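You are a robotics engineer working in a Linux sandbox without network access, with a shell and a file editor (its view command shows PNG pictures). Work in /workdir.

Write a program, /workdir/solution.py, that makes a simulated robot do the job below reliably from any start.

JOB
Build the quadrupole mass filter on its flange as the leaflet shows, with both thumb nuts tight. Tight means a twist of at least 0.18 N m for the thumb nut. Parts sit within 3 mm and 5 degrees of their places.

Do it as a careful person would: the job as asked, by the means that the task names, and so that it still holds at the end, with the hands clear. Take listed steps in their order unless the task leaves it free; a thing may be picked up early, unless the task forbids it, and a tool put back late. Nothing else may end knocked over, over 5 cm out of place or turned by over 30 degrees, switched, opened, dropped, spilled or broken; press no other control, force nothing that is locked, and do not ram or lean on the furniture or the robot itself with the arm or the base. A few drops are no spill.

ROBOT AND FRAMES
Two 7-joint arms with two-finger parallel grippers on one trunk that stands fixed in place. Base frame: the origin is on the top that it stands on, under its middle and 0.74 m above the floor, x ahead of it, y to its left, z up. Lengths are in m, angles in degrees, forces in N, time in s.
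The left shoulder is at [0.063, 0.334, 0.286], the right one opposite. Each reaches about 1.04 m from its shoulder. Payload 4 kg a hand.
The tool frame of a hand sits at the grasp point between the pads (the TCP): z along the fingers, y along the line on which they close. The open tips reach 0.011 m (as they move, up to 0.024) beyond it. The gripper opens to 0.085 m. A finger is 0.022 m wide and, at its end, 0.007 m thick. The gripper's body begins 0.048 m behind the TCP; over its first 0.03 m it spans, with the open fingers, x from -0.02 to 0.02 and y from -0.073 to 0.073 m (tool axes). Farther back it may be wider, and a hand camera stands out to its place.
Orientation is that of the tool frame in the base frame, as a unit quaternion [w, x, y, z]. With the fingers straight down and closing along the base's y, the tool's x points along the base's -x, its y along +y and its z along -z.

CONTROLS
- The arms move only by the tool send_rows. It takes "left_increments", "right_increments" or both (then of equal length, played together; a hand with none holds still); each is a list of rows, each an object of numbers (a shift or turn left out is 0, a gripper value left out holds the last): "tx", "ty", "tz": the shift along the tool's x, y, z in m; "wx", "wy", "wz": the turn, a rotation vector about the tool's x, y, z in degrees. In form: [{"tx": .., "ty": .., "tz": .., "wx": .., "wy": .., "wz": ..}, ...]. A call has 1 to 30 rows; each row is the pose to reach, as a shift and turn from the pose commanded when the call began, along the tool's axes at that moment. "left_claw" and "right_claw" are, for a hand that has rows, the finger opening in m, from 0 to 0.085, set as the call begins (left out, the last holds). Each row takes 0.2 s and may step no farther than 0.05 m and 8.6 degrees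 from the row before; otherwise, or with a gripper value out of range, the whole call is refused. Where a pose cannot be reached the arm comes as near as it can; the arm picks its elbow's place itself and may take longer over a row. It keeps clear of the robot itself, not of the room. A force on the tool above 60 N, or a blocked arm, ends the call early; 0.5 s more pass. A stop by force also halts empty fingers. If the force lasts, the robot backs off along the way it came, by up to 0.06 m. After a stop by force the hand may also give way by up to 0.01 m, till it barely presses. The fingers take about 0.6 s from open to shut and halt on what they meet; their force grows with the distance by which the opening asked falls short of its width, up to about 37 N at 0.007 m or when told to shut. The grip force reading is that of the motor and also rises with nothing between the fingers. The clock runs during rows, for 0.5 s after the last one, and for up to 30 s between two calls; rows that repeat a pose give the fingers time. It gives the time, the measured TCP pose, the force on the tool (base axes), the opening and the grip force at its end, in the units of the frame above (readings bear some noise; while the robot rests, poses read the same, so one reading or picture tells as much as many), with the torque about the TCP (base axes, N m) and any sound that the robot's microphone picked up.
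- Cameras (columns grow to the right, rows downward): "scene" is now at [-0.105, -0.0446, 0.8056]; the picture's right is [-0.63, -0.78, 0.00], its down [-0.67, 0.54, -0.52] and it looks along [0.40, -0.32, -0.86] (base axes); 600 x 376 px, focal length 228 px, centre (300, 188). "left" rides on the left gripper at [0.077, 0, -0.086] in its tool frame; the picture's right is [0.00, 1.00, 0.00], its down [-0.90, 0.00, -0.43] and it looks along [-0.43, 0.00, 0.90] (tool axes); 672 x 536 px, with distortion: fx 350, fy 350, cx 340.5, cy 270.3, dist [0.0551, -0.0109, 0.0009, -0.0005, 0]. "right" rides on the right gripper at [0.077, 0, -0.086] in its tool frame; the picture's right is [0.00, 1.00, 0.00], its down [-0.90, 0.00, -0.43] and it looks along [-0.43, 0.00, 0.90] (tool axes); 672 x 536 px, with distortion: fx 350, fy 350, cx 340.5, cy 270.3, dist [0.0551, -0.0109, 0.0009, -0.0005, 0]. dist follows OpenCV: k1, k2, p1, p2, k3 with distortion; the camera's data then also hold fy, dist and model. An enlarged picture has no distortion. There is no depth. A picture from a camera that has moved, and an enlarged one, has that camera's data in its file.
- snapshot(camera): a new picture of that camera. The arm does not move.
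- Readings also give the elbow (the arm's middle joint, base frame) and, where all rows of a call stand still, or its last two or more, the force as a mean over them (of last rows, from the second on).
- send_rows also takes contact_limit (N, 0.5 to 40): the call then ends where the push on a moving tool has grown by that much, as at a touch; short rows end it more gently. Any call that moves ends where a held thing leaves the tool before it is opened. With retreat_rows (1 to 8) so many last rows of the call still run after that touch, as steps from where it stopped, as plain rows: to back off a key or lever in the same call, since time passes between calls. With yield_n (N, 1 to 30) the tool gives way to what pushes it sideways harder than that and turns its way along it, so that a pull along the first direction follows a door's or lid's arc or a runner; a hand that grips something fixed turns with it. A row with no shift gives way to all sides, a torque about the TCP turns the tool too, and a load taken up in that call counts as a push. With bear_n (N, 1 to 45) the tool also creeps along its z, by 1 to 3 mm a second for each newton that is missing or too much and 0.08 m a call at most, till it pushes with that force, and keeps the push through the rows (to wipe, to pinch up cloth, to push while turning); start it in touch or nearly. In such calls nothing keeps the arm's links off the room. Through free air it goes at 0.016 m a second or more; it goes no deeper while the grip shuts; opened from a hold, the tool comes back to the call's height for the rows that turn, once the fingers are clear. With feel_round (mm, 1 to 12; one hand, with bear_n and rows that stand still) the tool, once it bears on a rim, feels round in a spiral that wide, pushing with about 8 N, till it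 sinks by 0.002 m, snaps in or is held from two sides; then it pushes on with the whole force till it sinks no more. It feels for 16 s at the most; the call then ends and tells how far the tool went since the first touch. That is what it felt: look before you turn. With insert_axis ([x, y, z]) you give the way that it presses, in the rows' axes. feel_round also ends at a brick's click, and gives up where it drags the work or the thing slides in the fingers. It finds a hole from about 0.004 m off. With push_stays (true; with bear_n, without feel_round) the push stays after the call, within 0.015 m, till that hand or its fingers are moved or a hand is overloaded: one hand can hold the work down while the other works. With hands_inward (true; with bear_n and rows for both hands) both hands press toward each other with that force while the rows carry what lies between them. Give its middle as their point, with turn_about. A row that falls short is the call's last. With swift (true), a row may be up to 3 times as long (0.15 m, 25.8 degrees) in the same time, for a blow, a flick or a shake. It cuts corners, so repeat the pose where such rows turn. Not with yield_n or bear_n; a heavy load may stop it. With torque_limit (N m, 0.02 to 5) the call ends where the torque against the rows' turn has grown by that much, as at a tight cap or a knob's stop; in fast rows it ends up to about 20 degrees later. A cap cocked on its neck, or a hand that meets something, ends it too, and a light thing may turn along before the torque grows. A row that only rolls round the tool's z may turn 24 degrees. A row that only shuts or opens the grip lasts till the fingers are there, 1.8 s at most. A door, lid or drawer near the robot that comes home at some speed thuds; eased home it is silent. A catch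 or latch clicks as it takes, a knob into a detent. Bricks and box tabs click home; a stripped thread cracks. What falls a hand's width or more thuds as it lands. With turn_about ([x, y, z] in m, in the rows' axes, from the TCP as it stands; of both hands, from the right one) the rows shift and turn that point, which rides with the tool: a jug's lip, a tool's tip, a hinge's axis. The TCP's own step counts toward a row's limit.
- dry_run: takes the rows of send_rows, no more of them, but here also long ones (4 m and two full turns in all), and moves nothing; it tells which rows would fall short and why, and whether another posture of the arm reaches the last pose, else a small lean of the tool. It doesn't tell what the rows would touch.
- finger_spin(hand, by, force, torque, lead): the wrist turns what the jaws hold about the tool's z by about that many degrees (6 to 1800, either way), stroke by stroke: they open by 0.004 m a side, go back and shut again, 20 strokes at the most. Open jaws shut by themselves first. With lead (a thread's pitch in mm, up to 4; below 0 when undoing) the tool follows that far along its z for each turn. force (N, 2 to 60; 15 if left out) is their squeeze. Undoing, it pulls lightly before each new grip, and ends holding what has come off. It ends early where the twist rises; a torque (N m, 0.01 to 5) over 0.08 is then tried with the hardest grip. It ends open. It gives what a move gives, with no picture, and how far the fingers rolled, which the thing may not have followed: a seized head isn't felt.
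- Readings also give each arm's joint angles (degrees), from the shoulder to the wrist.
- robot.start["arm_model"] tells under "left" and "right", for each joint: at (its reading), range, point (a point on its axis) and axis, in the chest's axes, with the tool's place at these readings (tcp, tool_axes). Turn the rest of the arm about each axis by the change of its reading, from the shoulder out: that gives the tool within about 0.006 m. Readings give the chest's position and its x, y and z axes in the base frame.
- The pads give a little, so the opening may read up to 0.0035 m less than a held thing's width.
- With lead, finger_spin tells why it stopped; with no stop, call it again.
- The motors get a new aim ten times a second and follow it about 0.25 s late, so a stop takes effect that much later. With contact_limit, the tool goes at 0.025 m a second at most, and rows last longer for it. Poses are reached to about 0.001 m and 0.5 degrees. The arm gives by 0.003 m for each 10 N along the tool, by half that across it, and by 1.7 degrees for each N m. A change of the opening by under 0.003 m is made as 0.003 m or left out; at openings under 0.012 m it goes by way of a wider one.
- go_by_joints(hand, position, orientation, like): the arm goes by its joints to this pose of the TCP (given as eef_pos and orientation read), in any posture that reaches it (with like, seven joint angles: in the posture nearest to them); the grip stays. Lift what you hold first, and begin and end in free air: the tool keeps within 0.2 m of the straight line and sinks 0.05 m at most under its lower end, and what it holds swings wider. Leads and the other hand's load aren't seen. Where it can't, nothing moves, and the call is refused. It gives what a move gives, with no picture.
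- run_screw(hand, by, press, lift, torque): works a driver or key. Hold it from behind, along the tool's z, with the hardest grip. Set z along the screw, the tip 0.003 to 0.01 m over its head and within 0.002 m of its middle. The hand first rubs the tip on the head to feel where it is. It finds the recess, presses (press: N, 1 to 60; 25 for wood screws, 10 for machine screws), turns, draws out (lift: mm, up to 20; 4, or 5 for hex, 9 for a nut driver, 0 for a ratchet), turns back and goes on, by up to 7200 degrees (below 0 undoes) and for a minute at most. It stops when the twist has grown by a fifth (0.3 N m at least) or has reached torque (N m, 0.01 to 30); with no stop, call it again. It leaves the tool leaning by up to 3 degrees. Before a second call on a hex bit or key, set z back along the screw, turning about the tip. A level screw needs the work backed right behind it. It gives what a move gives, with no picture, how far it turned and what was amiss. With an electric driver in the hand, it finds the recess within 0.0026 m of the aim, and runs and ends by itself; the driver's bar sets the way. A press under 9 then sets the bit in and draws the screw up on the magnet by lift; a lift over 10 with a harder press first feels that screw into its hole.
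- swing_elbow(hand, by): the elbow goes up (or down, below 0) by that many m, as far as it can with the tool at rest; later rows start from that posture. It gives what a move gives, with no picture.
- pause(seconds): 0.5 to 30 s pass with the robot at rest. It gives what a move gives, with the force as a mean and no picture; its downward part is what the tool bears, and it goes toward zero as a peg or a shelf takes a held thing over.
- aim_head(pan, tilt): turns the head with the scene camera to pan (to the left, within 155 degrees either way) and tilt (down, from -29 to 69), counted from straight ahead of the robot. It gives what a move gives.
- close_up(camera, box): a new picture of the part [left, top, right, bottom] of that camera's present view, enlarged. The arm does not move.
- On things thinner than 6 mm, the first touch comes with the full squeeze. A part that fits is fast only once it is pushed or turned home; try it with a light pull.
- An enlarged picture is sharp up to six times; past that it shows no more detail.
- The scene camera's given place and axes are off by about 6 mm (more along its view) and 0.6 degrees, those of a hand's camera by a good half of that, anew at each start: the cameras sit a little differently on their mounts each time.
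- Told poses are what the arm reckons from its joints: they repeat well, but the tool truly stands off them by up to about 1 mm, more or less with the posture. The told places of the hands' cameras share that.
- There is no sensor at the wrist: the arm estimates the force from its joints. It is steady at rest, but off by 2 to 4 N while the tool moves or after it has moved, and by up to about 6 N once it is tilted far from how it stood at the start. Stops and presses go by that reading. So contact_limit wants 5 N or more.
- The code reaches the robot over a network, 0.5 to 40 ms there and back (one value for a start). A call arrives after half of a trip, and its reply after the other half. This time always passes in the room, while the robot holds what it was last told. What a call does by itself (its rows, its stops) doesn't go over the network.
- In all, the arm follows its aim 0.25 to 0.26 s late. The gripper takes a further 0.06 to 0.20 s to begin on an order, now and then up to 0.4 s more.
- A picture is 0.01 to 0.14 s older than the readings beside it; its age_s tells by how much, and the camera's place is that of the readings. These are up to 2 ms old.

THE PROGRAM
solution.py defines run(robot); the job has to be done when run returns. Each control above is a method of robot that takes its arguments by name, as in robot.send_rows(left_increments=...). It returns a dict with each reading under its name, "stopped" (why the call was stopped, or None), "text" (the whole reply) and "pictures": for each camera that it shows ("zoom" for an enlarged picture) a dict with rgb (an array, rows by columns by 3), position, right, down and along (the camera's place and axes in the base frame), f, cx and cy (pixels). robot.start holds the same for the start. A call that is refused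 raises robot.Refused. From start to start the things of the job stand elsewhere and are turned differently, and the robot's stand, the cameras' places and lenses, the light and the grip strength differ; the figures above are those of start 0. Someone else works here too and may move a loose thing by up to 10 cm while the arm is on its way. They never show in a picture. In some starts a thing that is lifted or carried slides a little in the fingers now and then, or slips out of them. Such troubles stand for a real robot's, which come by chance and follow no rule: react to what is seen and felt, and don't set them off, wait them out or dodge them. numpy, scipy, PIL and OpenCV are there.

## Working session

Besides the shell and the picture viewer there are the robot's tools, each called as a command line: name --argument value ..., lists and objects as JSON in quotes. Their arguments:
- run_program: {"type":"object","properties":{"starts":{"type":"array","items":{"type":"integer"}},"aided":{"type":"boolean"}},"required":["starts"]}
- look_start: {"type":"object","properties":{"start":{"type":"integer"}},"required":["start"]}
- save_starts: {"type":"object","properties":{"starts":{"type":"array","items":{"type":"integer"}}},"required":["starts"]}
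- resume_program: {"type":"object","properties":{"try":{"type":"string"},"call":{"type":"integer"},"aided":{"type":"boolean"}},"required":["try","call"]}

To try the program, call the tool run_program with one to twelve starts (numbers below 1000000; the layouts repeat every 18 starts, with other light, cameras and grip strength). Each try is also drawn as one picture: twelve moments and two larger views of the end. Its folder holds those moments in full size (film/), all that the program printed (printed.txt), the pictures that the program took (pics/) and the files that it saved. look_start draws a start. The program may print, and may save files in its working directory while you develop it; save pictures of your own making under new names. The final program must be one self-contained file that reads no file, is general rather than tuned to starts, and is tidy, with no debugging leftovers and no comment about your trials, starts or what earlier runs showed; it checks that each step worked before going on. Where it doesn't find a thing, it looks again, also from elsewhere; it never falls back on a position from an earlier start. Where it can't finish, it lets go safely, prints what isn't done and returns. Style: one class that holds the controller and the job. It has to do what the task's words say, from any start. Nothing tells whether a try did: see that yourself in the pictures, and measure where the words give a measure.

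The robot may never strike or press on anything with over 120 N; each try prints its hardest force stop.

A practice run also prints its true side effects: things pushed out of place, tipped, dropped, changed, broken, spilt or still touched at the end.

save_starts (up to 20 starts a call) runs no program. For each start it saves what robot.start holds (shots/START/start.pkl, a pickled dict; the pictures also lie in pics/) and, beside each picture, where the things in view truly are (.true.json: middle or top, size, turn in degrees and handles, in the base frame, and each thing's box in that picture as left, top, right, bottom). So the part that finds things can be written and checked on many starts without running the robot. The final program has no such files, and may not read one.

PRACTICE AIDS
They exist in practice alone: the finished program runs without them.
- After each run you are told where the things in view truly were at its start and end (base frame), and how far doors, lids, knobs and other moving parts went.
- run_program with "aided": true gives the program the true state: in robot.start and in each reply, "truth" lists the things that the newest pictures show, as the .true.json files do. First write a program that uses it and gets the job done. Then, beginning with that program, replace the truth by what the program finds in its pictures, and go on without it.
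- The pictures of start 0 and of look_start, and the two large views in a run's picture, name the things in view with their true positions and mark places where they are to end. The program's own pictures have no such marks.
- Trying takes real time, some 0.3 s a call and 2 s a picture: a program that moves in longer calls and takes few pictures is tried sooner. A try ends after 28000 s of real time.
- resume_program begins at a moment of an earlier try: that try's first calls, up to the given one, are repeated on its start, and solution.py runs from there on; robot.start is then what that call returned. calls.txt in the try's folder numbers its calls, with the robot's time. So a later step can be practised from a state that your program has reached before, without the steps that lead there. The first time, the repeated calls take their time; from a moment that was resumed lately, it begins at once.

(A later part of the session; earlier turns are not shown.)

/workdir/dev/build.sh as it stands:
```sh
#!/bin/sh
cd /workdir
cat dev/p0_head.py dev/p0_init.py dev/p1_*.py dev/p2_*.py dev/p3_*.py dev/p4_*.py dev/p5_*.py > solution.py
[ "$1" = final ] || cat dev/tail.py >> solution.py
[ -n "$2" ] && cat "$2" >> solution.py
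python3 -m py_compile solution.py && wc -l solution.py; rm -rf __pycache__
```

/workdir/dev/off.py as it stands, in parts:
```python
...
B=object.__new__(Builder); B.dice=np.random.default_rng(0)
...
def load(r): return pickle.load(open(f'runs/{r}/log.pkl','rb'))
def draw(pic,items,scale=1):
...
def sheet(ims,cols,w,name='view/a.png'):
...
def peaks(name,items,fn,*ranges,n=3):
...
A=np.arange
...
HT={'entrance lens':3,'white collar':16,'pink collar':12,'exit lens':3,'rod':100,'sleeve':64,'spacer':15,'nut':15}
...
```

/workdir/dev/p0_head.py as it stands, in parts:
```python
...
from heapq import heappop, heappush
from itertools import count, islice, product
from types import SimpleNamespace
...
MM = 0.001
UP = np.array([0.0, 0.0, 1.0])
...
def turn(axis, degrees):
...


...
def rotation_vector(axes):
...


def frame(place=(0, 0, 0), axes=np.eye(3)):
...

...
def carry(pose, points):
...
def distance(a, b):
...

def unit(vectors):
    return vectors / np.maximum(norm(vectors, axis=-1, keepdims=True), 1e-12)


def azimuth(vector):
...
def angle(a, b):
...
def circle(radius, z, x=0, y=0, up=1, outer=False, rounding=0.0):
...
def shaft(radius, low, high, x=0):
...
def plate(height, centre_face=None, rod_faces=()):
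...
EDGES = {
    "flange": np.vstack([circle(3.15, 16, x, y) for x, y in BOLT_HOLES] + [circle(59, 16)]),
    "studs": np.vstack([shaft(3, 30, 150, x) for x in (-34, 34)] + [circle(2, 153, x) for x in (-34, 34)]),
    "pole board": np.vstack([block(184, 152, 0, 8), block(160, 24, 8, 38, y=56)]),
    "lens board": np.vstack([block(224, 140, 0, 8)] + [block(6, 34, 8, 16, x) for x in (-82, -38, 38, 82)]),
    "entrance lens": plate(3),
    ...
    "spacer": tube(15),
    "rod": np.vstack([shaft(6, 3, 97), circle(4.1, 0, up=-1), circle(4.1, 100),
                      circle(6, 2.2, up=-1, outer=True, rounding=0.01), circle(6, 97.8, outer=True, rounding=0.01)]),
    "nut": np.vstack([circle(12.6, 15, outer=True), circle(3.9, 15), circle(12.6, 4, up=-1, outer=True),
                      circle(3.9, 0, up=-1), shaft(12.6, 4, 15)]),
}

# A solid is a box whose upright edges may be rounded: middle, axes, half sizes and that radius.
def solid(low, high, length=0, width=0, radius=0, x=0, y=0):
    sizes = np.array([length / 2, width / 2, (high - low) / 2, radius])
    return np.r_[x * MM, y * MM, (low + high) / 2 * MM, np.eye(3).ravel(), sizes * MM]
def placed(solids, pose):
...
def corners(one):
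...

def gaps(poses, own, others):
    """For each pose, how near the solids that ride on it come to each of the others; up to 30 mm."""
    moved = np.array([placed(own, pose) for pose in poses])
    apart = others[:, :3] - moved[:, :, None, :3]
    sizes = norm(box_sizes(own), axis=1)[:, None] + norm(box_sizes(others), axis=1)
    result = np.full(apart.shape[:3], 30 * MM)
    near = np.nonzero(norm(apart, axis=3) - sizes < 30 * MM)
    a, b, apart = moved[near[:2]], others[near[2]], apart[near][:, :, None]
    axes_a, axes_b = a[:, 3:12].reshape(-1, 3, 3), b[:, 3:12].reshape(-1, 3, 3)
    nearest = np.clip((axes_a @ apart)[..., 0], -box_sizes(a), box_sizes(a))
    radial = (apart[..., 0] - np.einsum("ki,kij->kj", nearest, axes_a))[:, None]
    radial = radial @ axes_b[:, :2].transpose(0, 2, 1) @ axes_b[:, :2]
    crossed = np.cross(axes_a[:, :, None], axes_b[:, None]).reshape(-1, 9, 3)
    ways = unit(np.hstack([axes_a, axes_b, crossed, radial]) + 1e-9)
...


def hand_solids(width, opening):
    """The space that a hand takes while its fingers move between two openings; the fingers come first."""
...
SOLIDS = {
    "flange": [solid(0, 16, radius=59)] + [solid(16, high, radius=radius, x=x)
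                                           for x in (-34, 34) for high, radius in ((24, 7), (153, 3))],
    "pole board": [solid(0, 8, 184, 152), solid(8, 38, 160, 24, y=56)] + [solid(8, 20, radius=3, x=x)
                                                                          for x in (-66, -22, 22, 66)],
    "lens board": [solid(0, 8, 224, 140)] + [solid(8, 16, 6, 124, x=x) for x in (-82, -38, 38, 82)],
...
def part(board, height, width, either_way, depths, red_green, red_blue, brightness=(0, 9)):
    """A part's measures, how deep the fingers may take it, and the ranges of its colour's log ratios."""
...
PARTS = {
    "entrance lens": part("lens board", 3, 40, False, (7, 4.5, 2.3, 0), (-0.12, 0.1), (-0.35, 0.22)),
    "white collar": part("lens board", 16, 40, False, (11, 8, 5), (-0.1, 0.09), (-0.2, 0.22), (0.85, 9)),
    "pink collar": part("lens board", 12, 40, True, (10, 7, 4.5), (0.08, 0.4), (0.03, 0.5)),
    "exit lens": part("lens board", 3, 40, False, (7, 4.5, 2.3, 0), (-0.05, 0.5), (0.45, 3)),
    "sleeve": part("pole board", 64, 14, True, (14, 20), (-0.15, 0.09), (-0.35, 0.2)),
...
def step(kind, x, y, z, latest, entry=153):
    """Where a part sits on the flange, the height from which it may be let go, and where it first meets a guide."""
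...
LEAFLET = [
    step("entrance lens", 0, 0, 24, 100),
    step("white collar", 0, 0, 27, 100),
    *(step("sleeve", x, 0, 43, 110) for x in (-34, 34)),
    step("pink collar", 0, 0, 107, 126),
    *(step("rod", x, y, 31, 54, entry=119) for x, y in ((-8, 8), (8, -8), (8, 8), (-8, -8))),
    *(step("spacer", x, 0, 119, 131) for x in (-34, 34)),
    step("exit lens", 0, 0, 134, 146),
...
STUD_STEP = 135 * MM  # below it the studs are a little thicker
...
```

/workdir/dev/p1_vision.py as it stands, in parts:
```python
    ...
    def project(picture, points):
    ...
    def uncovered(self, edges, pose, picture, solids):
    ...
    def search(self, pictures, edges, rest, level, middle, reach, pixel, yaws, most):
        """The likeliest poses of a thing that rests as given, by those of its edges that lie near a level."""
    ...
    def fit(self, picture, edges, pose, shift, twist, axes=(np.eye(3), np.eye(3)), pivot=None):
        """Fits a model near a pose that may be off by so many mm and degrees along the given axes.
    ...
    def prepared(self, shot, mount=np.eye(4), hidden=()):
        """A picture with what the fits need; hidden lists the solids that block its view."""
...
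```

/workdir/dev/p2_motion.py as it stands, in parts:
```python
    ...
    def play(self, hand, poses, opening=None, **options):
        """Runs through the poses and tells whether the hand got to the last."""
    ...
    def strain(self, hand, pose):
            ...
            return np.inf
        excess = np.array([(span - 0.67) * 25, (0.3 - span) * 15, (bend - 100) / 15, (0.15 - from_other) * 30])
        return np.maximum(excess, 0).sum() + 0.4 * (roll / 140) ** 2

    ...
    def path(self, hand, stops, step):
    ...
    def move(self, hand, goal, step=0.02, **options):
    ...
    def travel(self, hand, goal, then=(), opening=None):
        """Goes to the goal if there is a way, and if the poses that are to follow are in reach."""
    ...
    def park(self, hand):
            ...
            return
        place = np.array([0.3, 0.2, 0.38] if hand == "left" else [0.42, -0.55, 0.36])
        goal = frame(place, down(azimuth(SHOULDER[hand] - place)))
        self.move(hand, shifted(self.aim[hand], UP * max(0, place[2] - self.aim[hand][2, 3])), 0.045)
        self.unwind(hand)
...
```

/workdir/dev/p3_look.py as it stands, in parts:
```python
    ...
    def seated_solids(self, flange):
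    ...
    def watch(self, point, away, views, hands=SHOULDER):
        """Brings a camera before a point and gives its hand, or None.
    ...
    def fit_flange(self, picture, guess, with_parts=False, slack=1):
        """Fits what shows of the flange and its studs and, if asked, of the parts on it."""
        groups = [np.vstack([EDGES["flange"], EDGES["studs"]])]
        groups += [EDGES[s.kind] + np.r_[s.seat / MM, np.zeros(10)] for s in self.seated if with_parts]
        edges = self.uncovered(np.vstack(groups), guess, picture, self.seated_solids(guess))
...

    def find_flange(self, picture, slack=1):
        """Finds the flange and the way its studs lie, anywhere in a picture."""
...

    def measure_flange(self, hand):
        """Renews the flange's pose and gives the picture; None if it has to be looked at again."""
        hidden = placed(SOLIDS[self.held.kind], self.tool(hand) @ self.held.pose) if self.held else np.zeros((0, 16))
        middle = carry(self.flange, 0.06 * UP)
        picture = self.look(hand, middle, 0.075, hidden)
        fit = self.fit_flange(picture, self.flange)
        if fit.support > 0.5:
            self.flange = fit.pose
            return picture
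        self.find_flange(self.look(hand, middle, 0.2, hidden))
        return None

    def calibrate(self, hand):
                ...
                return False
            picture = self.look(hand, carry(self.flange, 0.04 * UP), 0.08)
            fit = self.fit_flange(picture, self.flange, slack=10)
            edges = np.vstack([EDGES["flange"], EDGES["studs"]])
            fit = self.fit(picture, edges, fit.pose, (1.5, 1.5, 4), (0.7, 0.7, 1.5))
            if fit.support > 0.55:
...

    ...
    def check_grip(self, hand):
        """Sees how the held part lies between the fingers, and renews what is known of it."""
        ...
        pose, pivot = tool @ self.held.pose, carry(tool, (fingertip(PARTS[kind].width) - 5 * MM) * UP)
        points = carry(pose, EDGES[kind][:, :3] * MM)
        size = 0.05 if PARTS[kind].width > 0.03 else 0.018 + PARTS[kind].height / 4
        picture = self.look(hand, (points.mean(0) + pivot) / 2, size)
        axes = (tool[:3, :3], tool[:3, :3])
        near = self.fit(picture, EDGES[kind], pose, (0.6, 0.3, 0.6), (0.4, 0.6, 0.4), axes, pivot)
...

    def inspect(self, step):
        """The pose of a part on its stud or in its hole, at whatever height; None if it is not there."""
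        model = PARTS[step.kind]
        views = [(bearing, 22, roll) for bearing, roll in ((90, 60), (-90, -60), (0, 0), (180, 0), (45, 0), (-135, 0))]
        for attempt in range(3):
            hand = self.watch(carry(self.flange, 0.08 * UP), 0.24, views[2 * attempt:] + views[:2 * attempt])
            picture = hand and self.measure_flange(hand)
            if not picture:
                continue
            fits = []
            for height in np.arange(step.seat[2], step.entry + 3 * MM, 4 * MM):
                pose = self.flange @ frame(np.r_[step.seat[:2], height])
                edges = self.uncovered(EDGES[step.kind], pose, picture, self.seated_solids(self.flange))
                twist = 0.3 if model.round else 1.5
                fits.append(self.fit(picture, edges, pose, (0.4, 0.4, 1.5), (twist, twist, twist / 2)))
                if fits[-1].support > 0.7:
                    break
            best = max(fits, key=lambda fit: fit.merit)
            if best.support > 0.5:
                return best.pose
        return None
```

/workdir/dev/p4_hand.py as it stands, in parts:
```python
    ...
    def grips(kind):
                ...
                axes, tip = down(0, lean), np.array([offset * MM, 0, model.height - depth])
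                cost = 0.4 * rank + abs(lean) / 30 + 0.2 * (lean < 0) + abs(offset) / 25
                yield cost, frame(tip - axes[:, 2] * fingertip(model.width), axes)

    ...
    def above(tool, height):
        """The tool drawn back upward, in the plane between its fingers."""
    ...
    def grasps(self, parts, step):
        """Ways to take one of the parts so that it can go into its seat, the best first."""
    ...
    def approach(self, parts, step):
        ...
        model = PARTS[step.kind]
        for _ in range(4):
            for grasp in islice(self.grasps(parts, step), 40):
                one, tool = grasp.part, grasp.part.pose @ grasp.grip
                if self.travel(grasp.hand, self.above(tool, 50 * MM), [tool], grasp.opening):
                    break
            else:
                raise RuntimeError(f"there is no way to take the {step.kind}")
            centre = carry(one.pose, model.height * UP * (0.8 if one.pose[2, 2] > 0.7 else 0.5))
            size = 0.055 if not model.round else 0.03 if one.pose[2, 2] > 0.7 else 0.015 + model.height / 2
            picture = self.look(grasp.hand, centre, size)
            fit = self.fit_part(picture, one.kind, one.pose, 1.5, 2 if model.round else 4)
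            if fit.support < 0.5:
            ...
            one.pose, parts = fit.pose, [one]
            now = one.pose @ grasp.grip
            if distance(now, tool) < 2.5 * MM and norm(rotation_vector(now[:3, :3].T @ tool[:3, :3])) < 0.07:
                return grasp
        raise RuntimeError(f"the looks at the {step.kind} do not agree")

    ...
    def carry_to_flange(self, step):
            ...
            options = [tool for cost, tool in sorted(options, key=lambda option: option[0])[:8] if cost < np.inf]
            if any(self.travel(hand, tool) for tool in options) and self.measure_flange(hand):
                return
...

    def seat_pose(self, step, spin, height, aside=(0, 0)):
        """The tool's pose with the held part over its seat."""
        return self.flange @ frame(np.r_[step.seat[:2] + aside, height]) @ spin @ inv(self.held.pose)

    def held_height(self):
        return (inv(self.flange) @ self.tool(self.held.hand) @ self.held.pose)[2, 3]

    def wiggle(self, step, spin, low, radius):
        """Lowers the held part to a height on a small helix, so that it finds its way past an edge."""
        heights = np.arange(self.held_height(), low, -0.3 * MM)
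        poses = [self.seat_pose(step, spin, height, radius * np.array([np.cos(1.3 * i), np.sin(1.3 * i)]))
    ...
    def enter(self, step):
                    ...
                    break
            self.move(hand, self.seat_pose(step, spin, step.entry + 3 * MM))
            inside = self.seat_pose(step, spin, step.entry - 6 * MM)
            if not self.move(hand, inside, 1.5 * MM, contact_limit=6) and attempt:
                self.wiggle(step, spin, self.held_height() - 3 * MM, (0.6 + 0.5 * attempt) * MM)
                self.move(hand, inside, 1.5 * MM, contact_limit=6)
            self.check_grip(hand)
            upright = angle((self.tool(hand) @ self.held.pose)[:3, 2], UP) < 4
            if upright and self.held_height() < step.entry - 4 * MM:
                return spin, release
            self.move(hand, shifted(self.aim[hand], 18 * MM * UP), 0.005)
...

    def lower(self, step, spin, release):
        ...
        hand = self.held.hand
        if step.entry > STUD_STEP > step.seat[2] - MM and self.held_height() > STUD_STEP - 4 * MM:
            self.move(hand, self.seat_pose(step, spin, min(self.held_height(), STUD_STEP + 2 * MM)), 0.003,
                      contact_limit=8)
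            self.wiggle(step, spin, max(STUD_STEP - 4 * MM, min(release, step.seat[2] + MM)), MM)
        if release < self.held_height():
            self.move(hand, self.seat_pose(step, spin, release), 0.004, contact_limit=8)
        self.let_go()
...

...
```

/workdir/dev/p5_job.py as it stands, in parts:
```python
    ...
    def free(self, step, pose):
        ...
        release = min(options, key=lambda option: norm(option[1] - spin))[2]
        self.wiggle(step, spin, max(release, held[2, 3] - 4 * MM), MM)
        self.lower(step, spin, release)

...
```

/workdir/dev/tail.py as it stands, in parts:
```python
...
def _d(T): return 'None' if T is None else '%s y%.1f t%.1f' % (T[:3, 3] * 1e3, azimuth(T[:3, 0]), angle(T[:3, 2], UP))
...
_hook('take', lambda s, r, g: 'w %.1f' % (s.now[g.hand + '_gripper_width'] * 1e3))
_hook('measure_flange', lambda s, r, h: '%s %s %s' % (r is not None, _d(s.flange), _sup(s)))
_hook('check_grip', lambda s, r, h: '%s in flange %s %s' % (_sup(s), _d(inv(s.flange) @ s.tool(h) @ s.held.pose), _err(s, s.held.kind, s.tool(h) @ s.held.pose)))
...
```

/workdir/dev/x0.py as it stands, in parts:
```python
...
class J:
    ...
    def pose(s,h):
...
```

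```bash
cd /workdir; cut -c1-190 runs/019_start4/dev.txt | sed -n '120,$p' | grep -v -e survey -e measure_fl -e 'take w' | head -84; tail -2 runs/019_start4/dev.txt; sed -n 105,112p runs/019_start4/calls.txt | cut -c1-300; du -sh runs/019_start4/*
```

```text
 342.9 #279 check_grip pic50 sup 0.75 0.49 in flange [  7.9  -8.4 112.6] y-150.1 t0.2 ERR [-0.8 -0.3 -1.2] tt0 (0.2s)
 342.9 #279 enter spin -150 release 48.0 (0.4s)
 347.2 #280 let_go at 47.3 F [0.2, 2.2, -0.4]
 352.4 #285 inspect rod [ 8.4 -7.8 30.7] y-0.0 t0.0 pic51 sup 0.14 0.15 0.16 0.19 0.16 0.18 ERR [ 0.2  0.1 -0.1] tt0 (1.2s)
 352.4 #285 install DONE rod (4.4s)
 359.8 #291 approach right rod [ 596.9 -124.8    7. ] y-0.0 t0.5 lean 0 hold [ 0.  0. 91.] open 24 pic53 sup 0.88 ERR [-0.6  0.  -1. ] tt0 (0.4s)
 370.6 #301 check_grip pic55 sup 0.77 0.57 in flange [  7.7   8.3 128.5] y179.8 t0.4 ERR [-1.3 -0.1 -1.4] tt1 (0.2s)
 373.8 #304 check_grip pic56 sup 0.74 0.46 in flange [  7.5   7.5 112.6] y179.9 t0.3 ERR [-1.3 -0.5 -1.3] tt0 (0.2s)
 373.8 #304 enter spin 180 release 48.0 (0.4s)
 378.2 #305 let_go at 47.7 F [-0.7, 1.9, -0.5]
 382.5 #310 inspect rod [ 8.4  8.1 30.4] y-0.0 t0.0 pic57 sup 0.12 0.15 0.13 0.11 0.12 0.07 ERR [-0.8  0.2 -0.4] tt0 (1.3s)
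 382.5 #310 install DONE rod (4.3s)
 394.1 #319 approach right rod [ 728.4 -142.8    7. ] y-0.0 t0.8 lean 12 hold [ 0.  0. 91.] open 24 pic60 sup 0.90 ERR [ 0.7 -0.  -1. ] tt0 (0.5s)
 406.0 #329 check_grip pic62 sup 0.73 0.79 0.81 in flange [ -8.6  -9.2 127.2] y179.9 t0.4 ERR [-0.6  0.1 -1.6] tt1 (0.3s)
 409.2 #332 check_grip pic63 sup 0.77 0.43 in flange [ -8.5  -7.5 113. ] y-179.7 t0.2 ERR [-0.4 -0.6 -1.8] tt0 (0.2s)
 409.2 #332 enter spin 180 release 48.0 (0.5s)
 413.6 #333 let_go at 48.5 F [0.7, 1.3, -2.2]
 418.6 #338 inspect rod [-7.5 -7.8 30.6] y-0.0 t0.1 pic64 sup 0.06 0.07 0.07 0.07 0.05 0.12 ERR [-0.9  0.2 -0.2] tt0 (1.3s)
 418.6 #338 install DONE rod (7.4s)
 426.7 #344 approach right spacer [ 647.6 -216.8    8.3] y-0.0 t0.1 lean 0 hold [0. 0. 4.] open 26 pic66 sup 0.82 ERR [-0.4  0.2 -0.2] tt0 (0.5s)
 437.6 #354 check_grip pic68 sup 0.80 0.83 0.84 in flange [-34.4   0.1 162.4] y-164.9 t0.1 ERR [-0.5  0.   0.1] tt0 (0.3s)
 440.8 #357 check_grip pic69 sup 0.83 0.84 in flange [-33.8  -0.7 147.3] y-165.0 t0.1 ERR [-1.  -0.7 -0. ] tt0 (0.2s)
 440.8 #357 enter spin -165 release 120.0 (0.5s)
 449.5 #361 let_go at 119.7 F [0.0, 0.9, 0.9]
 454.4 #366 inspect spacer [-33.7   0.2 118.8] y-0.0 t0.0 pic70 sup 0.07 0.11 0.02 0.00 0.00 0.00 ERR [-1.   0.  -0.6] tt0 (0.8s)
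 454.4 #366 install DONE spacer (3.8s)
 462.9 #372 approach right spacer [ 647.9 -161.8    8.7] y0.0 t0.1 lean 12 hold [0. 0. 7.] open 26 pic72 sup 0.82 ERR [-0.1  0.2  0.2] tt0 (0.9s)
 474.6 #382 check_grip pic74 sup 0.72 0.81 0.81 in flange [ 32.4  -0.1 162.6] y-165.0 t1.0 ERR [ 0.5 -0.1  0.2] tt1 (0.2s)
 478.0 #385 check_grip pic75 sup 0.85 0.86 in flange [ 33.8  -0.1 147.3] y-165.0 t0.3 ERR [-0.2 -0.  -0.1] tt0 (0.2s)
 478.0 #385 enter spin -165 release 120.0 (0.5s)
 486.4 #389 let_go at 120.5 F [-0.7, 1.4, 0.1]
 491.7 #394 inspect spacer [ 34.   -0.2 118.4] y-0.0 t0.0 pic76 sup 0.14 0.04 0.01 0.02 0.00 0.04 ERR [-0.3  0.1 -1. ] tt0 (0.8s)
 491.7 #394 install DONE spacer (4.1s)
 509.7 #406 approach left exit lens [  45.1 -149.2   15.4] y1.8 t0.3 lean 0 hold [ 0.  0. -4.] open 52 pic79 sup 0.78 ERR [ 0.1 -0.2 -1.1] tt0 (0.4s)
 524.2 #417 check_grip pic81 sup 0.73 0.76 0.76 in flange [  0.1  -0.3 162.1] y180.0 t0.6 ERR [ 0.2  0.2 -1.4] tt0 (0.3s)
 527.6 #420 check_grip pic82 sup 0.76 0.76 in flange [ -0.1  -0.  147.5] y179.9 t0.3 ERR [-0.1  0.5 -1. ] tt1 (0.2s)
 527.6 #420 enter spin 180 release 135.0 (0.5s)
 532.6 #423 let_go at 134.7 F [-2.2, -0.5, -0.3]
 539.5 #428 inspect exit lens [  0.6  -0.1 134.2] y-0.4 t1.3 pic83 sup 0.61 0.49 0.46 0.44 0.25 0.08 ERR [ 0.6  0.4 -1.2] tt0 (0.6s)
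 539.5 #428 install DONE exit lens (3.3s)
 546.5 #432 play MISS left  off [-0.9  1.4 -7.7] F [-1.2, 0.4, -1.3] J [40.7, 58.2, -15.1, 1.2, 14.8, 105.5, 0.3] (0.0s)
 553.1 #436 approach right nut [ 687.8 -246.3    9. ] y0.0 t1.0 lean 0 hold [0. 0. 5.] open 37 pic85 sup 0.73 ERR [-0.1 -0.3  0.5] tt0 (0.4s)
 564.5 #446 check_grip pic87 sup 0.34 0.70 0.84 in flange [-34.9  -0.9 158.9] y-150.0 t1.4 ERR [-1.1 -0.3 -1.4] tt2 (0.3s)
 566.2 #449 check_grip pic88 sup 0.82 0.83 in flange [-34.1   0.2 162.5] y-164.9 t0.1 ERR [-1.1 -0.2 -1.9] tt1 (0.2s)
 569.3 #451 play MISS right stopped in row 7 (right hand): the force on the to off [0.2 0.2 3.7] F [-1.1, 1.5, 2.4] J [23.0, 12.1, -2.5, 118.5, -0.2, 50.3, -10.1] (0.0s)
 569.3 #452 check_grip pic89 sup 0.80 0.82 0.82 in flange [-34.1   0.2 150.6] y-164.9 t0.6 ERR [-1.1 -0.2 -1.8] tt1 (0.3s)
 574.0 #459 check_grip pic91 sup 0.84 0.84 in flange [-34.2  -0.2 163.3] y-165.2 t0.1 ERR [-1.3 -0.4 -2.1] tt0 (0.2s)
 577.1 #461 play MISS right stopped in row 7 (right hand): the force on the to off [ 0.9 -0.1  4.1] F [-1.7, 2.2, 0.5] J [22.2, 11.7, -2.7, 119.0, -0.7, 49.6, -9.7] (0.0s)
 581.1 #464 check_grip pic92 sup 0.81 0.83 0.84 in flange [-34.6  -0.2 146.7] y-164.8 t1.1 ERR [-1.7 -0.4 -1.7] tt1 (0.3s)
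 581.1 #464 enter spin -165 release 140.3 (1.8s)
 582.5 #465 let_go at 141.1 F [-4.4, 1.3, 2.7]
 593.3 #476 inspect nut None pic95 sup 0.74 0.27 0.46 0.44 0.39 0.11  (1.4s)
 602.0 #482 approach right nut [ 590.7 -219.5    9.4] y-0.0 t0.6 lean 0 hold [0. 0. 5.] open 37 pic97 sup 0.68 ERR [-0.2  0.5  0.9] tt0 (0.3s)
 613.1 #492 check_grip pic99 sup 0.56 0.83 0.82 in flange [-35.5  -1.  160.4] y-150.0 t1.1 ERR [-1.6 -1.3 -2.1] tt1 (0.3s)
 614.8 #495 check_grip pic100 sup 0.82 0.82 in flange [-33.7  -0.9 162.7] y-164.9 t0.3 ERR [-1.8 -1.  -1.8] tt0 (0.2s)
 617.4 #497 play MISS right stopped in row 4 (right hand): the force on the to off [0.6 0.5 8.9] F [1.3, 1.5, -0.6] J [13.6, 12.4, -14.2, 117.6, 3.6, 51.5, -14.7] (0.0s)
 617.4 #498 check_grip pic101 sup 0.80 0.80 in flange [-33.7   0.6 156.1] y-164.9 t0.6 ERR [-1.7 -0.6 -1.4] tt1 (0.2s)
 622.0 #505 check_grip pic103 sup 0.82 0.83 in flange [-34.3  -0.4 163.4] y-165.2 t0.3 ERR [-1.6 -0.6 -1.9] tt0 (0.2s)
 624.5 #507 play MISS right stopped in row 4 (right hand): the force on the to off [ 0.  -0.2  8.9] F [-1.2, 1.9, 2.4] J [14.3, 12.1, -14.2, 118.0, 4.5, 51.2, -16.2] (0.0s)
 628.7 #509 play MISS right stopped in row 4 (right hand): the force on the to off [0.2 0.3 8.3] F [-0.4, 2.3, -0.3] J [13.7, 12.4, -14.3, 117.8, 3.8, 51.3, -14.8] (0.0s)
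 628.7 #510 check_grip pic104 sup 0.84 0.85 in flange [-34.2   0.7 155.7] y-164.9 t0.5 ERR [-1.4 -0.6 -1.7] tt0 (0.2s)
 633.3 #517 check_grip pic106 sup 0.74 0.80 0.81 in flange [-33.8  -0.5 163.6] y-164.7 t0.1 ERR [-1.8 -0.6 -1.9] tt0 (0.3s)
 635.7 #519 play MISS right stopped in row 3 (right hand): the force on the to off [0.5 0.6 9.5] F [0.4, 2.4, 1.9] J [14.3, 12.3, -14.3, 117.9, 4.4, 51.2, -16.2] (0.0s)
 639.9 #521 play MISS right stopped in row 3 (right hand): the force on the to off [ 0.  -0.6  9.2] F [0.2, 2.9, -0.4] J [14.2, 12.2, -14.2, 118.0, 4.4, 51.1, -16.0] (0.0s)
 639.9 #522 check_grip pic107 sup 0.83 0.82 in flange [-34.1  -0.5 156.2] y-165.1 t0.1 ERR [-1.1 -0.6 -1.2] tt0 (0.2s)
 645.0 #529 check_grip pic109 sup 0.79 0.63 in flange [-34.3   0.5 163.5] y-150.0 t0.0 ERR [-1.4 -0.5 -1.8] tt0 (0.2s)
 647.5 #531 play MISS right stopped in row 4 (right hand): the force on the to off [ 0.5 -0.2  9.2] F [0.2, 0.9, 0.7] J [12.2, 12.4, -16.7, 118.0, 5.2, 51.0, -1.9] (0.0s)
 651.6 #533 play MISS right stopped in row 3 (right hand): the force on the to off [ 0.3 -0.3  9.2] F [0.2, 2.0, 1.4] J [12.2, 12.4, -16.7, 118.1, 5.2, 51.0, -1.9] (0.0s)
 651.6 #534 check_grip pic110 sup 0.79 0.67 in flange [-33.7  -0.3 156.2] y-150.1 t0.1 ERR [-0.7 -1.3 -1.2] tt0 (0.2s)
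 655.2 #538 RAISE in enter RuntimeError('the nut does not go in')
 662.8 #543 let_go at -0.5 F [0.4, 1.1, 2.7]
 673.8 #554 inspect nut None pic114 sup 0.77 0.28 0.46 0.45 0.36 0.11  (1.5s)
 684.5 #563 approach right nut [ 518.3 -188.9   -0.2] y-0.0 t1.4 lean 0 hold [0. 0. 5.] open 37 pic117 sup 0.75 ERR [ 0.1  0.  -0.7] tt0 (0.6s)
 695.8 #573 check_grip pic119 sup 0.70 0.79 0.80 in flange [-35.2  -1.  163. ] y-150.2 t1.7 ERR [-0.7 -1.2 -1.4] tt2 (0.3s)
 698.4 #575 play MISS right stopped in row 3 (right hand): the force on the to off [-0.1  0.2  9. ] F [-0.4, 1.3, -0.3] J [21.2, 10.3, -6.1, 120.4, 2.3, 48.1, 1.6] (0.0s)
 698.4 #576 check_grip pic120 sup 0.85 0.84 in flange [-34.3   0.5 155.9] y-149.8 t0.3 ERR [-1.  -0.7 -1.4] tt1 (0.2s)
 703.8 #583 check_grip pic122 sup 0.81 0.83 0.83 in flange [-34.1  -0.7 163.3] y-150.3 t0.2 ERR [-1.2 -1.1 -2.2] tt0 (0.2s)
 706.2 #585 play MISS right stopped in row 3 (right hand): the force on the to off [0.4 0.6 8.5] F [-0.1, 1.3, 0.6] J [21.0, 10.1, -6.8, 120.7, 3.0, 47.6, 0.6] (0.0s)
 710.3 #587 play MISS right stopped in row 3 (right hand): the force on the to off [-0.4 -0.6  8.7] F [-0.6, 1.6, 0.1] J [20.7, 10.2, -6.7, 120.6, 2.7, 48.0, 0.9] (0.0s)
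 710.3 #588 check_grip pic123 sup 0.82 0.69 in flange [-34.6  -0.6 156. ] y-150.1 t0.3 ERR [-1.6 -1.  -1.6] tt0 (0.2s)
 715.7 #595 check_grip pic125 sup 0.80 0.79 in flange [-34.8  -0.1 162.9] y-150.0 t0.2 ERR [-1.1 -0.5 -1.6] tt0 (0.2s)
 718.2 #597 play MISS right stopped in row 4 (right hand): the force on the to off [-0.   0.1  9. ] F [-0.5, 2.6, 0.2] J [20.4, 10.2, -7.4, 120.7, 3.2, 47.7, 0.2] (0.0s)
 722.5 #599 play MISS right stopped in row 4 (right hand): the force on the to off [ 0.1 -0.2  9. ] F [0.4, 1.8, 0.9] J [20.5, 10.4, -7.5, 120.3, 3.3, 48.2, 0.1] (0.0s)
 722.5 #600 check_grip pic126 sup 0.81 0.78 in flange [-33.9  -0.3 156.1] y-150.0 t0.1 ERR [-1.2 -1.6 -1.4] tt0 (0.2s)
1323.2 #1172 RAISE in install RuntimeError('the nut is not in its seat')
1329.1 #1175 END cpu 141
105 92.1 s close_up
106 93.9 s send_rows
107 98.5 s send_rows
108 99.6 s send_rows
109 100.7 s send_rows
110 101.8 s send_rows
111 103.2 s send_rows
112 103.2 s dry_run
28K	runs/019_start4/calls.txt
56K	runs/019_start4/dev.txt
2.8M	runs/019_start4/film
1.4M	runs/019_start4/film.png
132M	runs/019_start4/pics
20M	runs/019_start4/pics.pkl
4.0K	runs/019_start4/printed.txt
72K	runs/019_start4/solution.py
```

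```bash
cd /workdir; df -h . | tail -1; cat >> dev/off.py <<'E'
def pics(r):
    r=glob.glob(f'runs/{r}*')[0]; return pickle.load(open(r+'/pics.pkl','rb'))
def reload(p):
    rgb=cv2.imdecode(p['jpg'],1)[...,::-1].copy(); a=p['pose']
    pic=B.prepared(dict(rgb=rgb,right=a[:3,0],down=a[:3,1],along=a[:3,2],position=a[:3,3],f=p['f'],cx=p['centre'][0]+.5,cy=p['centre'][1]+.5))
    pic.margin=cv2.distanceTransform(cv2.imdecode(p['margin'],0),cv2.DIST_L2,3)
    st=p['state']; B.flange,B.boards,B.seated,B.astray,B.held,B.loose,B.mounts=st['flange'],dict(st['boards']),LEAFLET[:st['seated']],dict(st['astray']),st['held'],st['loose'],st['mounts']
    B.lenses={h:SimpleNamespace(**l) for h,l in st['lenses'].items()}
    return pic
def shown(p,n,dots=True):
    im=cv2.imdecode(p['jpg'],1); f=p['fits']
    if dots:
        for k,(uv,s,_) in enumerate(f):
            if len(f)>4 and s<0.42: continue
            for u in uv.astype(float): cv2.circle(im,tuple((u*16).astype(int).tolist()),14,(0,0,255) if s>.5 else (0,200,0),-1,cv2.LINE_AA,4)
    cv2.putText(im,str(n),(5,25),0,.9,(255,0,255),2); return im
E
cat > dev/see.py <<'E'
# usage: see.py run cols width n n n...   (negative cols: no dots)
exec(open('/workdir/dev/off.py').read())
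P=pics(sys.argv[1]); c=int(sys.argv[2]); sheet([shown(P[int(n)],n,c>0) for n in sys.argv[4:]],abs(c),int(sys.argv[3]))
E
python3 dev/see.py 019 3 600 85 87 95 13 83 64
```

```text
/dev/vda        252G  2.4G   79G   3% /
```

View /workdir/view/a.png

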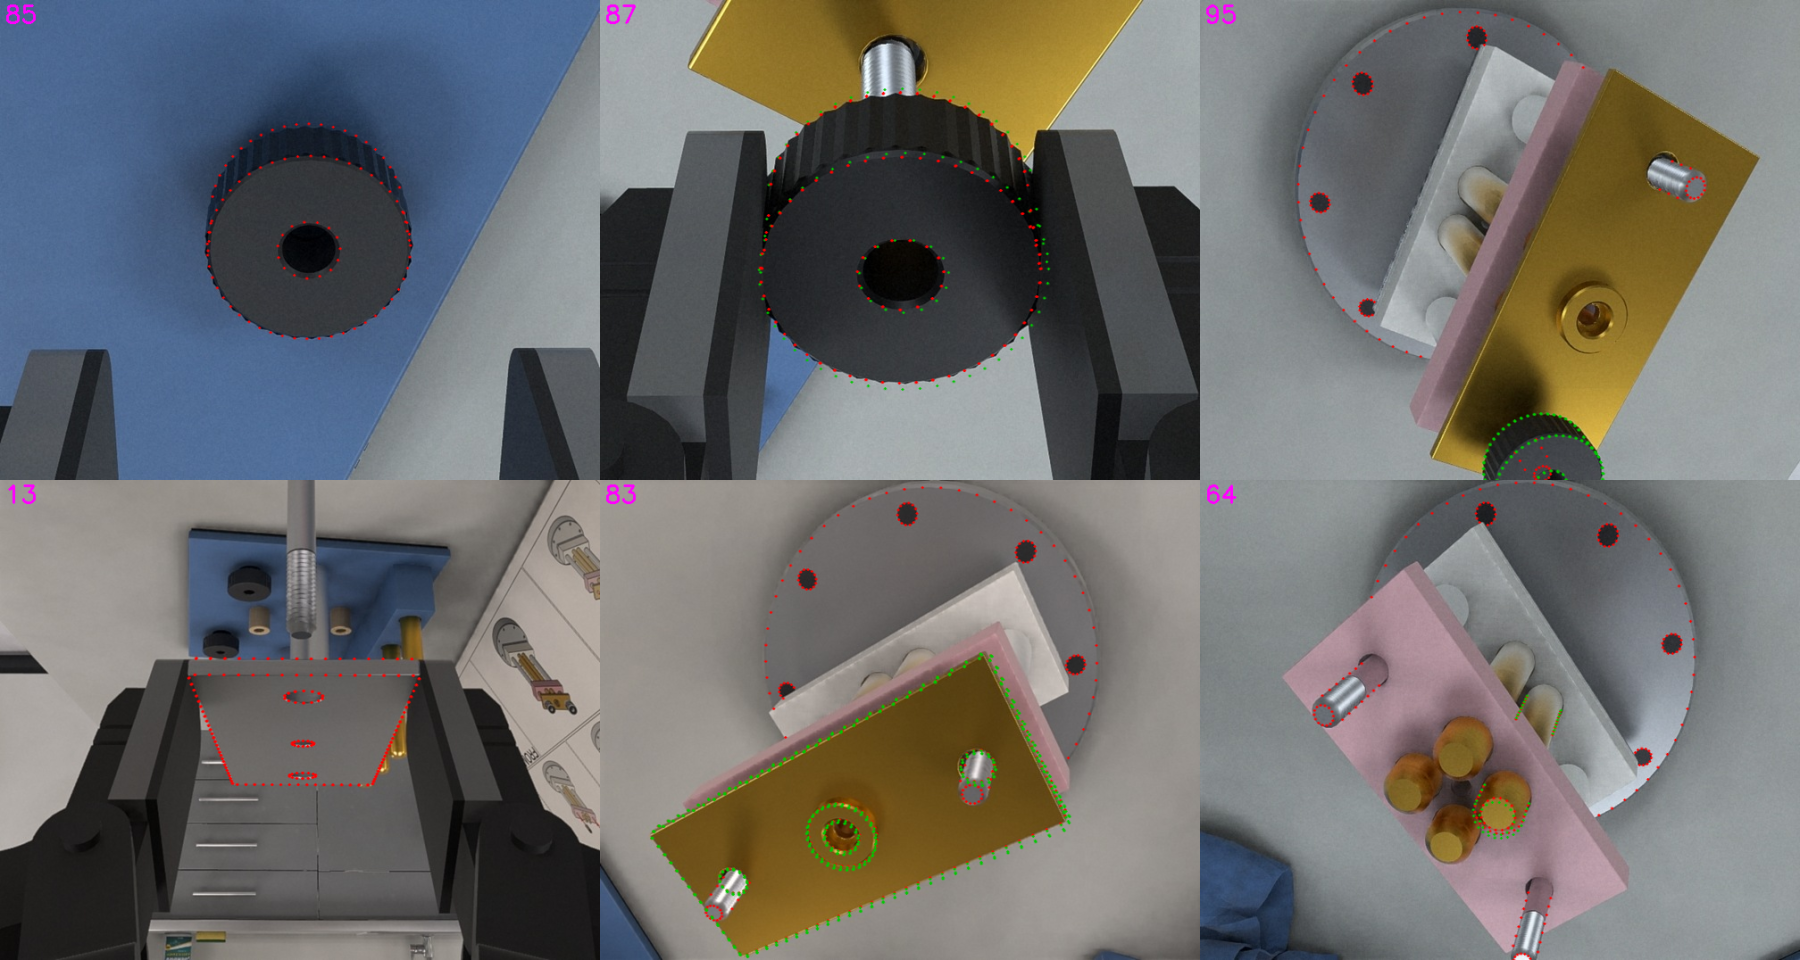

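```bash
cd /workdir; cat > dev/o3.py <<'E'
exec(open('/workdir/dev/off.py').read())
P=pics('019')
def fixed(n,k,z,edges=None):
    pic=reload(P[n]); T=P[n]['fits'][-1][2].copy(); top=carry(T,UP*HT[k]*MM); eye=pic.pose[:3,3]
    top=eye+(top-eye)*(z+HT[k]*MM-eye[2])/(top[2]-eye[2]); T=frame(top-UP*HT[k]*MM,turn('z',azimuth(T[:3,0])))
    f=B.fit(pic,EDGES[k] if edges is None else edges,T,(.5,.5,.01),(.01,.01,.3)); return pic,f.pose
bore=np.vstack([circle(3.9,15)]*2)
pre=[fixed(85,'nut',.008,bore),fixed(97,'nut',.008,bore),fixed(117,'nut',0,bore)]
hand=[fixed(n,'nut',P[n]['fits'][-1][2][2,3]+.0018,bore) for n in(87,88,91,99,100,103,106,119,122)]
for nm,it in(('pre',pre),('hand',hand)):
    peaks(nm+' top r',it,lambda r:circle(r,15),A(3,13.5,.05),n=5)
    peaks(nm+' near r',it,lambda r:circle(r,15,up=-1,outer=True),A(11,13.5,.05),n=3)
    peaks(nm+' low z',it,lambda z:circle(12.6,z,up=-1,outer=True),A(0,15,.2),n=3)
rods=[fixed(n,'rod',.008,np.vstack([circle(4.1,100),shaft(6,50,97)])) for n in(41,47,53,60)]
peaks('rod top r',rods,lambda r:circle(r,100),A(3,7,.05),n=3)
peaks('rod shaft',rods,lambda r:shaft(r,40,97),A(5.5,6.5,.025),n=2)
peaks('rod rim',rods,lambda z:circle(6,z,outer=True,rounding=.01),A(95,100,.1),n=2)
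ex=[fixed(79,'exit lens',.016,plate(3)),fixed(83,'exit lens',.134,plate(3))]
for e in ex: peaks('boss',[e],lambda r,z:circle(r,z),A(2,9,.1),A(3,8.1,.25),n=5)
sheet([draw(p,[(EDGES['exit lens'],T)]) for p,T in ex]+[draw(*pre[0][:1],[(bore,pre[0][1])])],3,640)
E
python3 dev/o3.py
```

```text
pre top r [([3.85], 0.61), ([12.35], 0.49), ([12.75], 0.36), ([3.15], 0.36), ([3.6], 0.21)]
pre near r [([12.35], 0.58), ([12.9], 0.41), ([13.25], 0.2)]
pre low z [([14.2], 0.53), ([4.4], 0.33), ([13.0], 0.23)]
hand top r [([3.85], 0.66), ([12.35], 0.51), ([3.0], 0.28), ([13.0], 0.2), ([13.35], 0.12)]
hand near r [([12.35], 0.54), ([13.0], 0.37), ([13.35], 0.2)]
hand low z [([4.8], 0.41), ([14.2], 0.37), ([3.0], 0.1)]
rod top r [([4.0], 0.46), ([4.75], 0.14), ([5.15], 0.14)]
rod shaft [([6.0], 0.6), ([5.53], 0.03)]
rod rim [([97.4], 0.56), ([96.4], 0.32)]
boss [([2.4, 3.25], 0.64), ([4.0, 6.75], 0.47), ([3.0, 3.25], 0.47), ([4.4, 7.5], 0.47), ([3.3, 5.25], 0.47)]
boss [([2.0, 5.0], 0.23), ([3.3, 3.75], 0.2), ([4.0, 3.25], 0.18), ([2.8, 3.5], 0.18), ([2.3, 5.5], 0.17)]
```

```bash
cd /workdir; cat > dev/ed.py <<'E'
"""ed(file, old, new): exact single replacement; sub(file, name, text): replaces a whole method."""
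import re,glob
def _f(f): return glob.glob('/workdir/dev/%s*.py'%f)[0]
def ed(f,old,new):
    f=_f(f); s=open(f).read(); assert s.count(old)==1,(f,s.count(old),old[:60]); open(f,'w').write(s.replace(old,new))
def sub(f,name,text):
    f=_f(f); s=open(f).read()
    m=re.search(r'(    @staticmethod\n)?    def %s\(.*?(?=\n    @staticmethod|\n    def |\n\n\ndef |\Z)'%name,s,re.S); assert m,name
    body=text.strip('\n')+'\n' if text.strip() else ''
    tail=s[m.end():]
    if tail.startswith('\n\n\ndef'): body=body.rstrip('\n')
    if not body: tail=tail[1:]
    open(f,'w').write(s[:m.start()]+body+tail)
E
python3 - <<'E'
import sys; sys.path.insert(0,'/workdir/dev')
from ed import *
ed('p0_head','''circle(4.1, 0, up=-1), circle(4.1, 100),
                      circle(6, 2.2, up=-1, outer=True, rounding=0.01), circle(6, 97.8,''','''circle(4, 0, up=-1), circle(4, 100),
                      circle(6, 2.4, up=-1, outer=True, rounding=0.01), circle(6, 97.6,''')
ed('p0_head','''[circle(12.6, 15, outer=True), circle(3.9, 15), circle(12.6, 4, up=-1, outer=True),
                      circle(3.9, 0, up=-1), shaft(12.6, 4, 15)]''','''[circle(12.35, 15), circle(3.85, 15), circle(12.6, 4.6, up=-1, outer=True),
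                      circle(3.85, 0, up=-1), shaft(12.7, 5, 14)]''')
ed('p0_head','119, 131) for','119, 129) for')
sub('p3','look','''
    def look(self, hand, points, margin, hidden=np.zeros((0, 16))):
        """An enlarged picture from a hand's camera that shows some points, with a margin round them."""
        tool, lens, opening = self.tool(hand), self.lenses[hand], self.now[hand + "_gripper_width"]
        view = SimpleNamespace(pose=tool @ lens.pose @ self.mounts[hand], f=lens.f, centre=lens.centre)
        points, size = np.reshape(points, (-1, 3)), np.array(lens.rgb.shape[1::-1])
        at = self.project(view, points)
        reach = np.ptp(at, axis=0) / 2 + margin * lens.f / carry(inv(view.pose), points)[:, 2].mean()
        reach = size * np.clip(max(reach / size), 0.085, 0.5)
        middle = np.clip((at.min(0) + at.max(0)) / 2, reach, size - reach)
        box = np.r_[middle - reach, middle + reach].astype(int).tolist()
        shot = self.robot.close_up(camera=hand, box=box)["pictures"]["zoom"]
        fingers = placed(hand_solids(opening, opening)[:7], tool)
        return self.prepared(shot, self.mounts[hand], np.vstack([fingers, hidden]))
''')
ed('p0_head','''def gaps(poses''','''def outline(kind, pose):
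    return np.vstack([corners(one) for one in placed(SOLIDS[kind], pose)])


def gaps(poses''')
sub('p3','measure_flange','''
    def measure_flange(self, hand):
        """Renews the flange's pose; False if it has to be looked at again."""
        hidden = placed(SOLIDS[self.held.kind], self.tool(hand) @ self.held.pose) if self.held else np.zeros((0, 16))
        points = carry(self.flange, FLANGE[:, :3] * MM)
        fit = self.fit_flange(self.look(hand, points, 8 * MM, hidden), self.flange)
        if fit.support > 0.5:
            self.flange = fit.pose
            return True
        self.find_flange(self.look(hand, points, 0.12, hidden))
        return False
''')
ed('p0_head','''

# A solid is a box''','''FLANGE = np.vstack([EDGES["flange"], EDGES["studs"]])


# A solid is a box''')
ed('p3','''        groups = [np.vstack([EDGES["flange"], EDGES["studs"]])]
        groups += [EDGES[s.kind]''','''        groups = [FLANGE] + [EDGES[s.kind]''')
ed('p3','''            picture = self.look(hand, carry(self.flange, 0.04 * UP), 0.08)
            fit = self.fit_flange(picture, self.flange, slack=10)
            edges = np.vstack([EDGES["flange"], EDGES["studs"]])
            fit = self.fit(picture, edges, fit.pose,''','''            picture = self.look(hand, carry(self.flange, FLANGE[:, :3] * MM), 12 * MM)
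            fit = self.fit_flange(picture, self.flange, slack=10)
            fit = self.fit(picture, FLANGE, fit.pose,''')
ed('p3','''        points = carry(pose, EDGES[kind][:, :3] * MM)
        size = 0.05 if PARTS[kind].width > 0.03 else 0.018 + PARTS[kind].height / 4
        picture = self.look(hand, (points.mean(0) + pivot) / 2, size)
''','''        picture = self.look(hand, outline(kind, pose), 10 * MM)
''')
sub('p3','inspect','''
    def inspect(self, step):
        """The pose of a part on its stud or in its hole, at whatever height; None if it is not there."""
        twist = 0.3 if PARTS[step.kind].round else 1.0
        views = [(bearing, 22, roll) for bearing, roll in ((90, 60), (-90, -60), (0, 0), (180, 0), (45, 0), (-135, 0))]
        for attempt in range(3):
            hand = self.watch(carry(self.flange, 0.09 * UP), 0.23, views[2 * attempt:])
            if not (hand and self.measure_flange(hand)):
                continue
            poses = [self.flange @ frame(np.r_[step.seat[:2], height])
                     for height in np.arange(step.seat[2], step.entry + 3 * MM, 3 * MM)]
            picture = self.look(hand, [outline(step.kind, pose) for pose in (poses[0], poses[-1])], 5 * MM)
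            fits = []
            for pose in poses:
                edges = self.uncovered(EDGES[step.kind], pose, picture, self.seated_solids(self.flange))
                fits.append(self.fit(picture, edges, pose, (0.4, 0.4, 1.2), (twist, twist, twist / 2)))
                if fits[-1].support > 0.7:
                    break
            best = max(fits, key=lambda fit: fit.merit)
            if best.support > 0.48:
                return best.pose
        return None
''')
ed('p4','''            centre = carry(one.pose, model.height * UP * (0.8 if one.pose[2, 2] > 0.7 else 0.5))
            size = 0.055 if not model.round else 0.03 if one.pose[2, 2] > 0.7 else 0.015 + model.height / 2
            picture = self.look(grasp.hand, centre, size)
''','''            picture = self.look(grasp.hand, outline(one.kind, one.pose), 10 * MM)
''')
ed('p4','abs(lean) / 30 + 0.2 * (lean < 0) +','abs(lean) / (30 if lean > 0 else 16) +')
ed('p4','''        for _ in range(4):
            for grasp in islice(self.grasps(parts, step), 40):
                one, tool = grasp.part, grasp.part.pose @ grasp.grip
                if self.travel(grasp.hand, self.above(tool, 50 * MM), [tool], grasp.opening):
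                    break
''','''        refused = []
        for _ in range(4):
            for grasp in self.grasps(parts, step):
                one, tool = grasp.part, grasp.part.pose @ grasp.grip
                if len(refused) < 40 and not any(alike(tool, other, 8 * MM) for other in refused):
                    if self.travel(grasp.hand, self.above(tool, 50 * MM), [tool], grasp.opening):
                        break
                    refused.append(tool)
''')
ed('p4','''            now = one.pose @ grasp.grip
            if distance(now, tool) < 2.5 * MM and norm(rotation_vector(now[:3, :3].T @ tool[:3, :3])) < 0.07:
''','''            if alike(one.pose @ grasp.grip, tool, 2.5 * MM):
''')
ed('p0_head','''def unit(vectors)''','''def alike(a, b, within):
    """Whether two poses lie so near each other, and are turned by less than 4 degrees."""
    return distance(a, b) < within and norm(rotation_vector(a[:3, :3].T @ b[:3, :3])) < np.radians(4)


def unit(vectors)''')
ed('p0_head','count, islice, product','count, product')
ed('p2','(0.15 - from_other) * 30','(0.14 - from_other) * 50')
sub('p4','seat_pose','''
    def seat_pose(self, step, spin, height, aside=(0, 0)):
        """The tool's pose with the held part over its seat."""
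        return self.flange @ frame(np.r_[step.seat[:2] + aside, height]) @ spin @ inv(self.held.pose)
''')
sub('p4','held_height','''
    def held_height(self):
        """How high over the table the held part's underside is; of a plate, at the higher of its holes."""
        pose = inv(self.flange) @ self.tool(self.held.hand) @ self.held.pose
        return pose[2, 3] + abs(pose[2, 0]) * (0 if PARTS[self.held.kind].round else 34 * MM)
''')
sub('p4','wiggle','''
    def ease_past(self, step, spin, edge, attempt):
        """Lowers the held part past an edge at some height, and tells whether it got past.

        Later attempts aim a little aside. Where the part is caught, it goes on in a small helix.
        """
        def ring(radius, phase):
            return radius * np.array([np.cos(phase), np.sin(phase)])

        hand, aside = self.held.hand, ring(min(attempt, 1.5) * 0.5 * MM, 2.4 * attempt)
        spin = spin @ frame(axes=turn("z", (0, 0, 0.6, -0.6)[attempt % 4]))
        self.move(hand, self.seat_pose(step, spin, edge + 3 * MM, aside), 3 * MM, contact_limit=10)
        below = self.seat_pose(step, spin, edge - 6 * MM, aside)
        if not self.move(hand, below, 1.5 * MM, contact_limit=6):
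            heights = self.held_height() - 0.2 * MM * np.arange(14)
            self.play(hand, [self.seat_pose(step, spin, height, aside + ring(1.1 * MM, 1.1 * i))
                             for i, height in enumerate(heights)] + [self.seat_pose(step, spin, heights[-1], aside)])
            self.move(hand, below, 1.5 * MM, contact_limit=6)
        self.check_grip(hand)
        return self.held_height() < edge - 3.5 * MM
''')
ed('p4','''            self.move(hand, self.seat_pose(step, spin, step.entry + 3 * MM))
            inside = self.seat_pose(step, spin, step.entry - 6 * MM)
            if not self.move(hand, inside, 1.5 * MM, contact_limit=6) and attempt:
                self.wiggle(step, spin, self.held_height() - 3 * MM, (0.6 + 0.5 * attempt) * MM)
                self.move(hand, inside, 1.5 * MM, contact_limit=6)
            self.check_grip(hand)
            upright = angle((self.tool(hand) @ self.held.pose)[:3, 2], UP) < 4
            if upright and self.held_height() < step.entry - 4 * MM:
''','''            if self.ease_past(step, spin, step.entry, attempt):
''')
ed('p4','''        if step.entry > STUD_STEP > step.seat[2] - MM and self.held_height() > STUD_STEP - 4 * MM:
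            self.move(hand, self.seat_pose(step, spin, min(self.held_height(), STUD_STEP + 2 * MM)), 0.003,
                      contact_limit=8)
            self.wiggle(step, spin, max(STUD_STEP - 4 * MM, min(release, step.seat[2] + MM)), MM)
        if release < self.held_height():
''','''        if step.entry > STUD_STEP > step.latest and self.held_height() > STUD_STEP - 3 * MM:
            any(self.ease_past(step, spin, STUD_STEP, attempt) for attempt in range(8))
        if release < self.held_height() - MM:
''')
ed('p5','''        self.wiggle(step, spin, max(release, held[2, 3] - 4 * MM), MM)
''','''        any(self.ease_past(step, spin, max(held[2, 3], release + 6 * MM), attempt) for attempt in range(4))
''')
ed('p2','''UP * max(0, place[2] - self.aim[hand][2, 3])), 0.045)''','''UP * max(0, 0.26 - self.aim[hand][2, 3])), 0.045)''')
ed('p2','[0.3, 0.2, 0.38]','[0.3, 0.2, 0.36]')
ed('tail',"% (r is not None, _d(s.flange)","% (r, _d(s.flange)")
E
dev/build.sh; rm -rf runs/*/pics
```

```text
1287 solution.py
```

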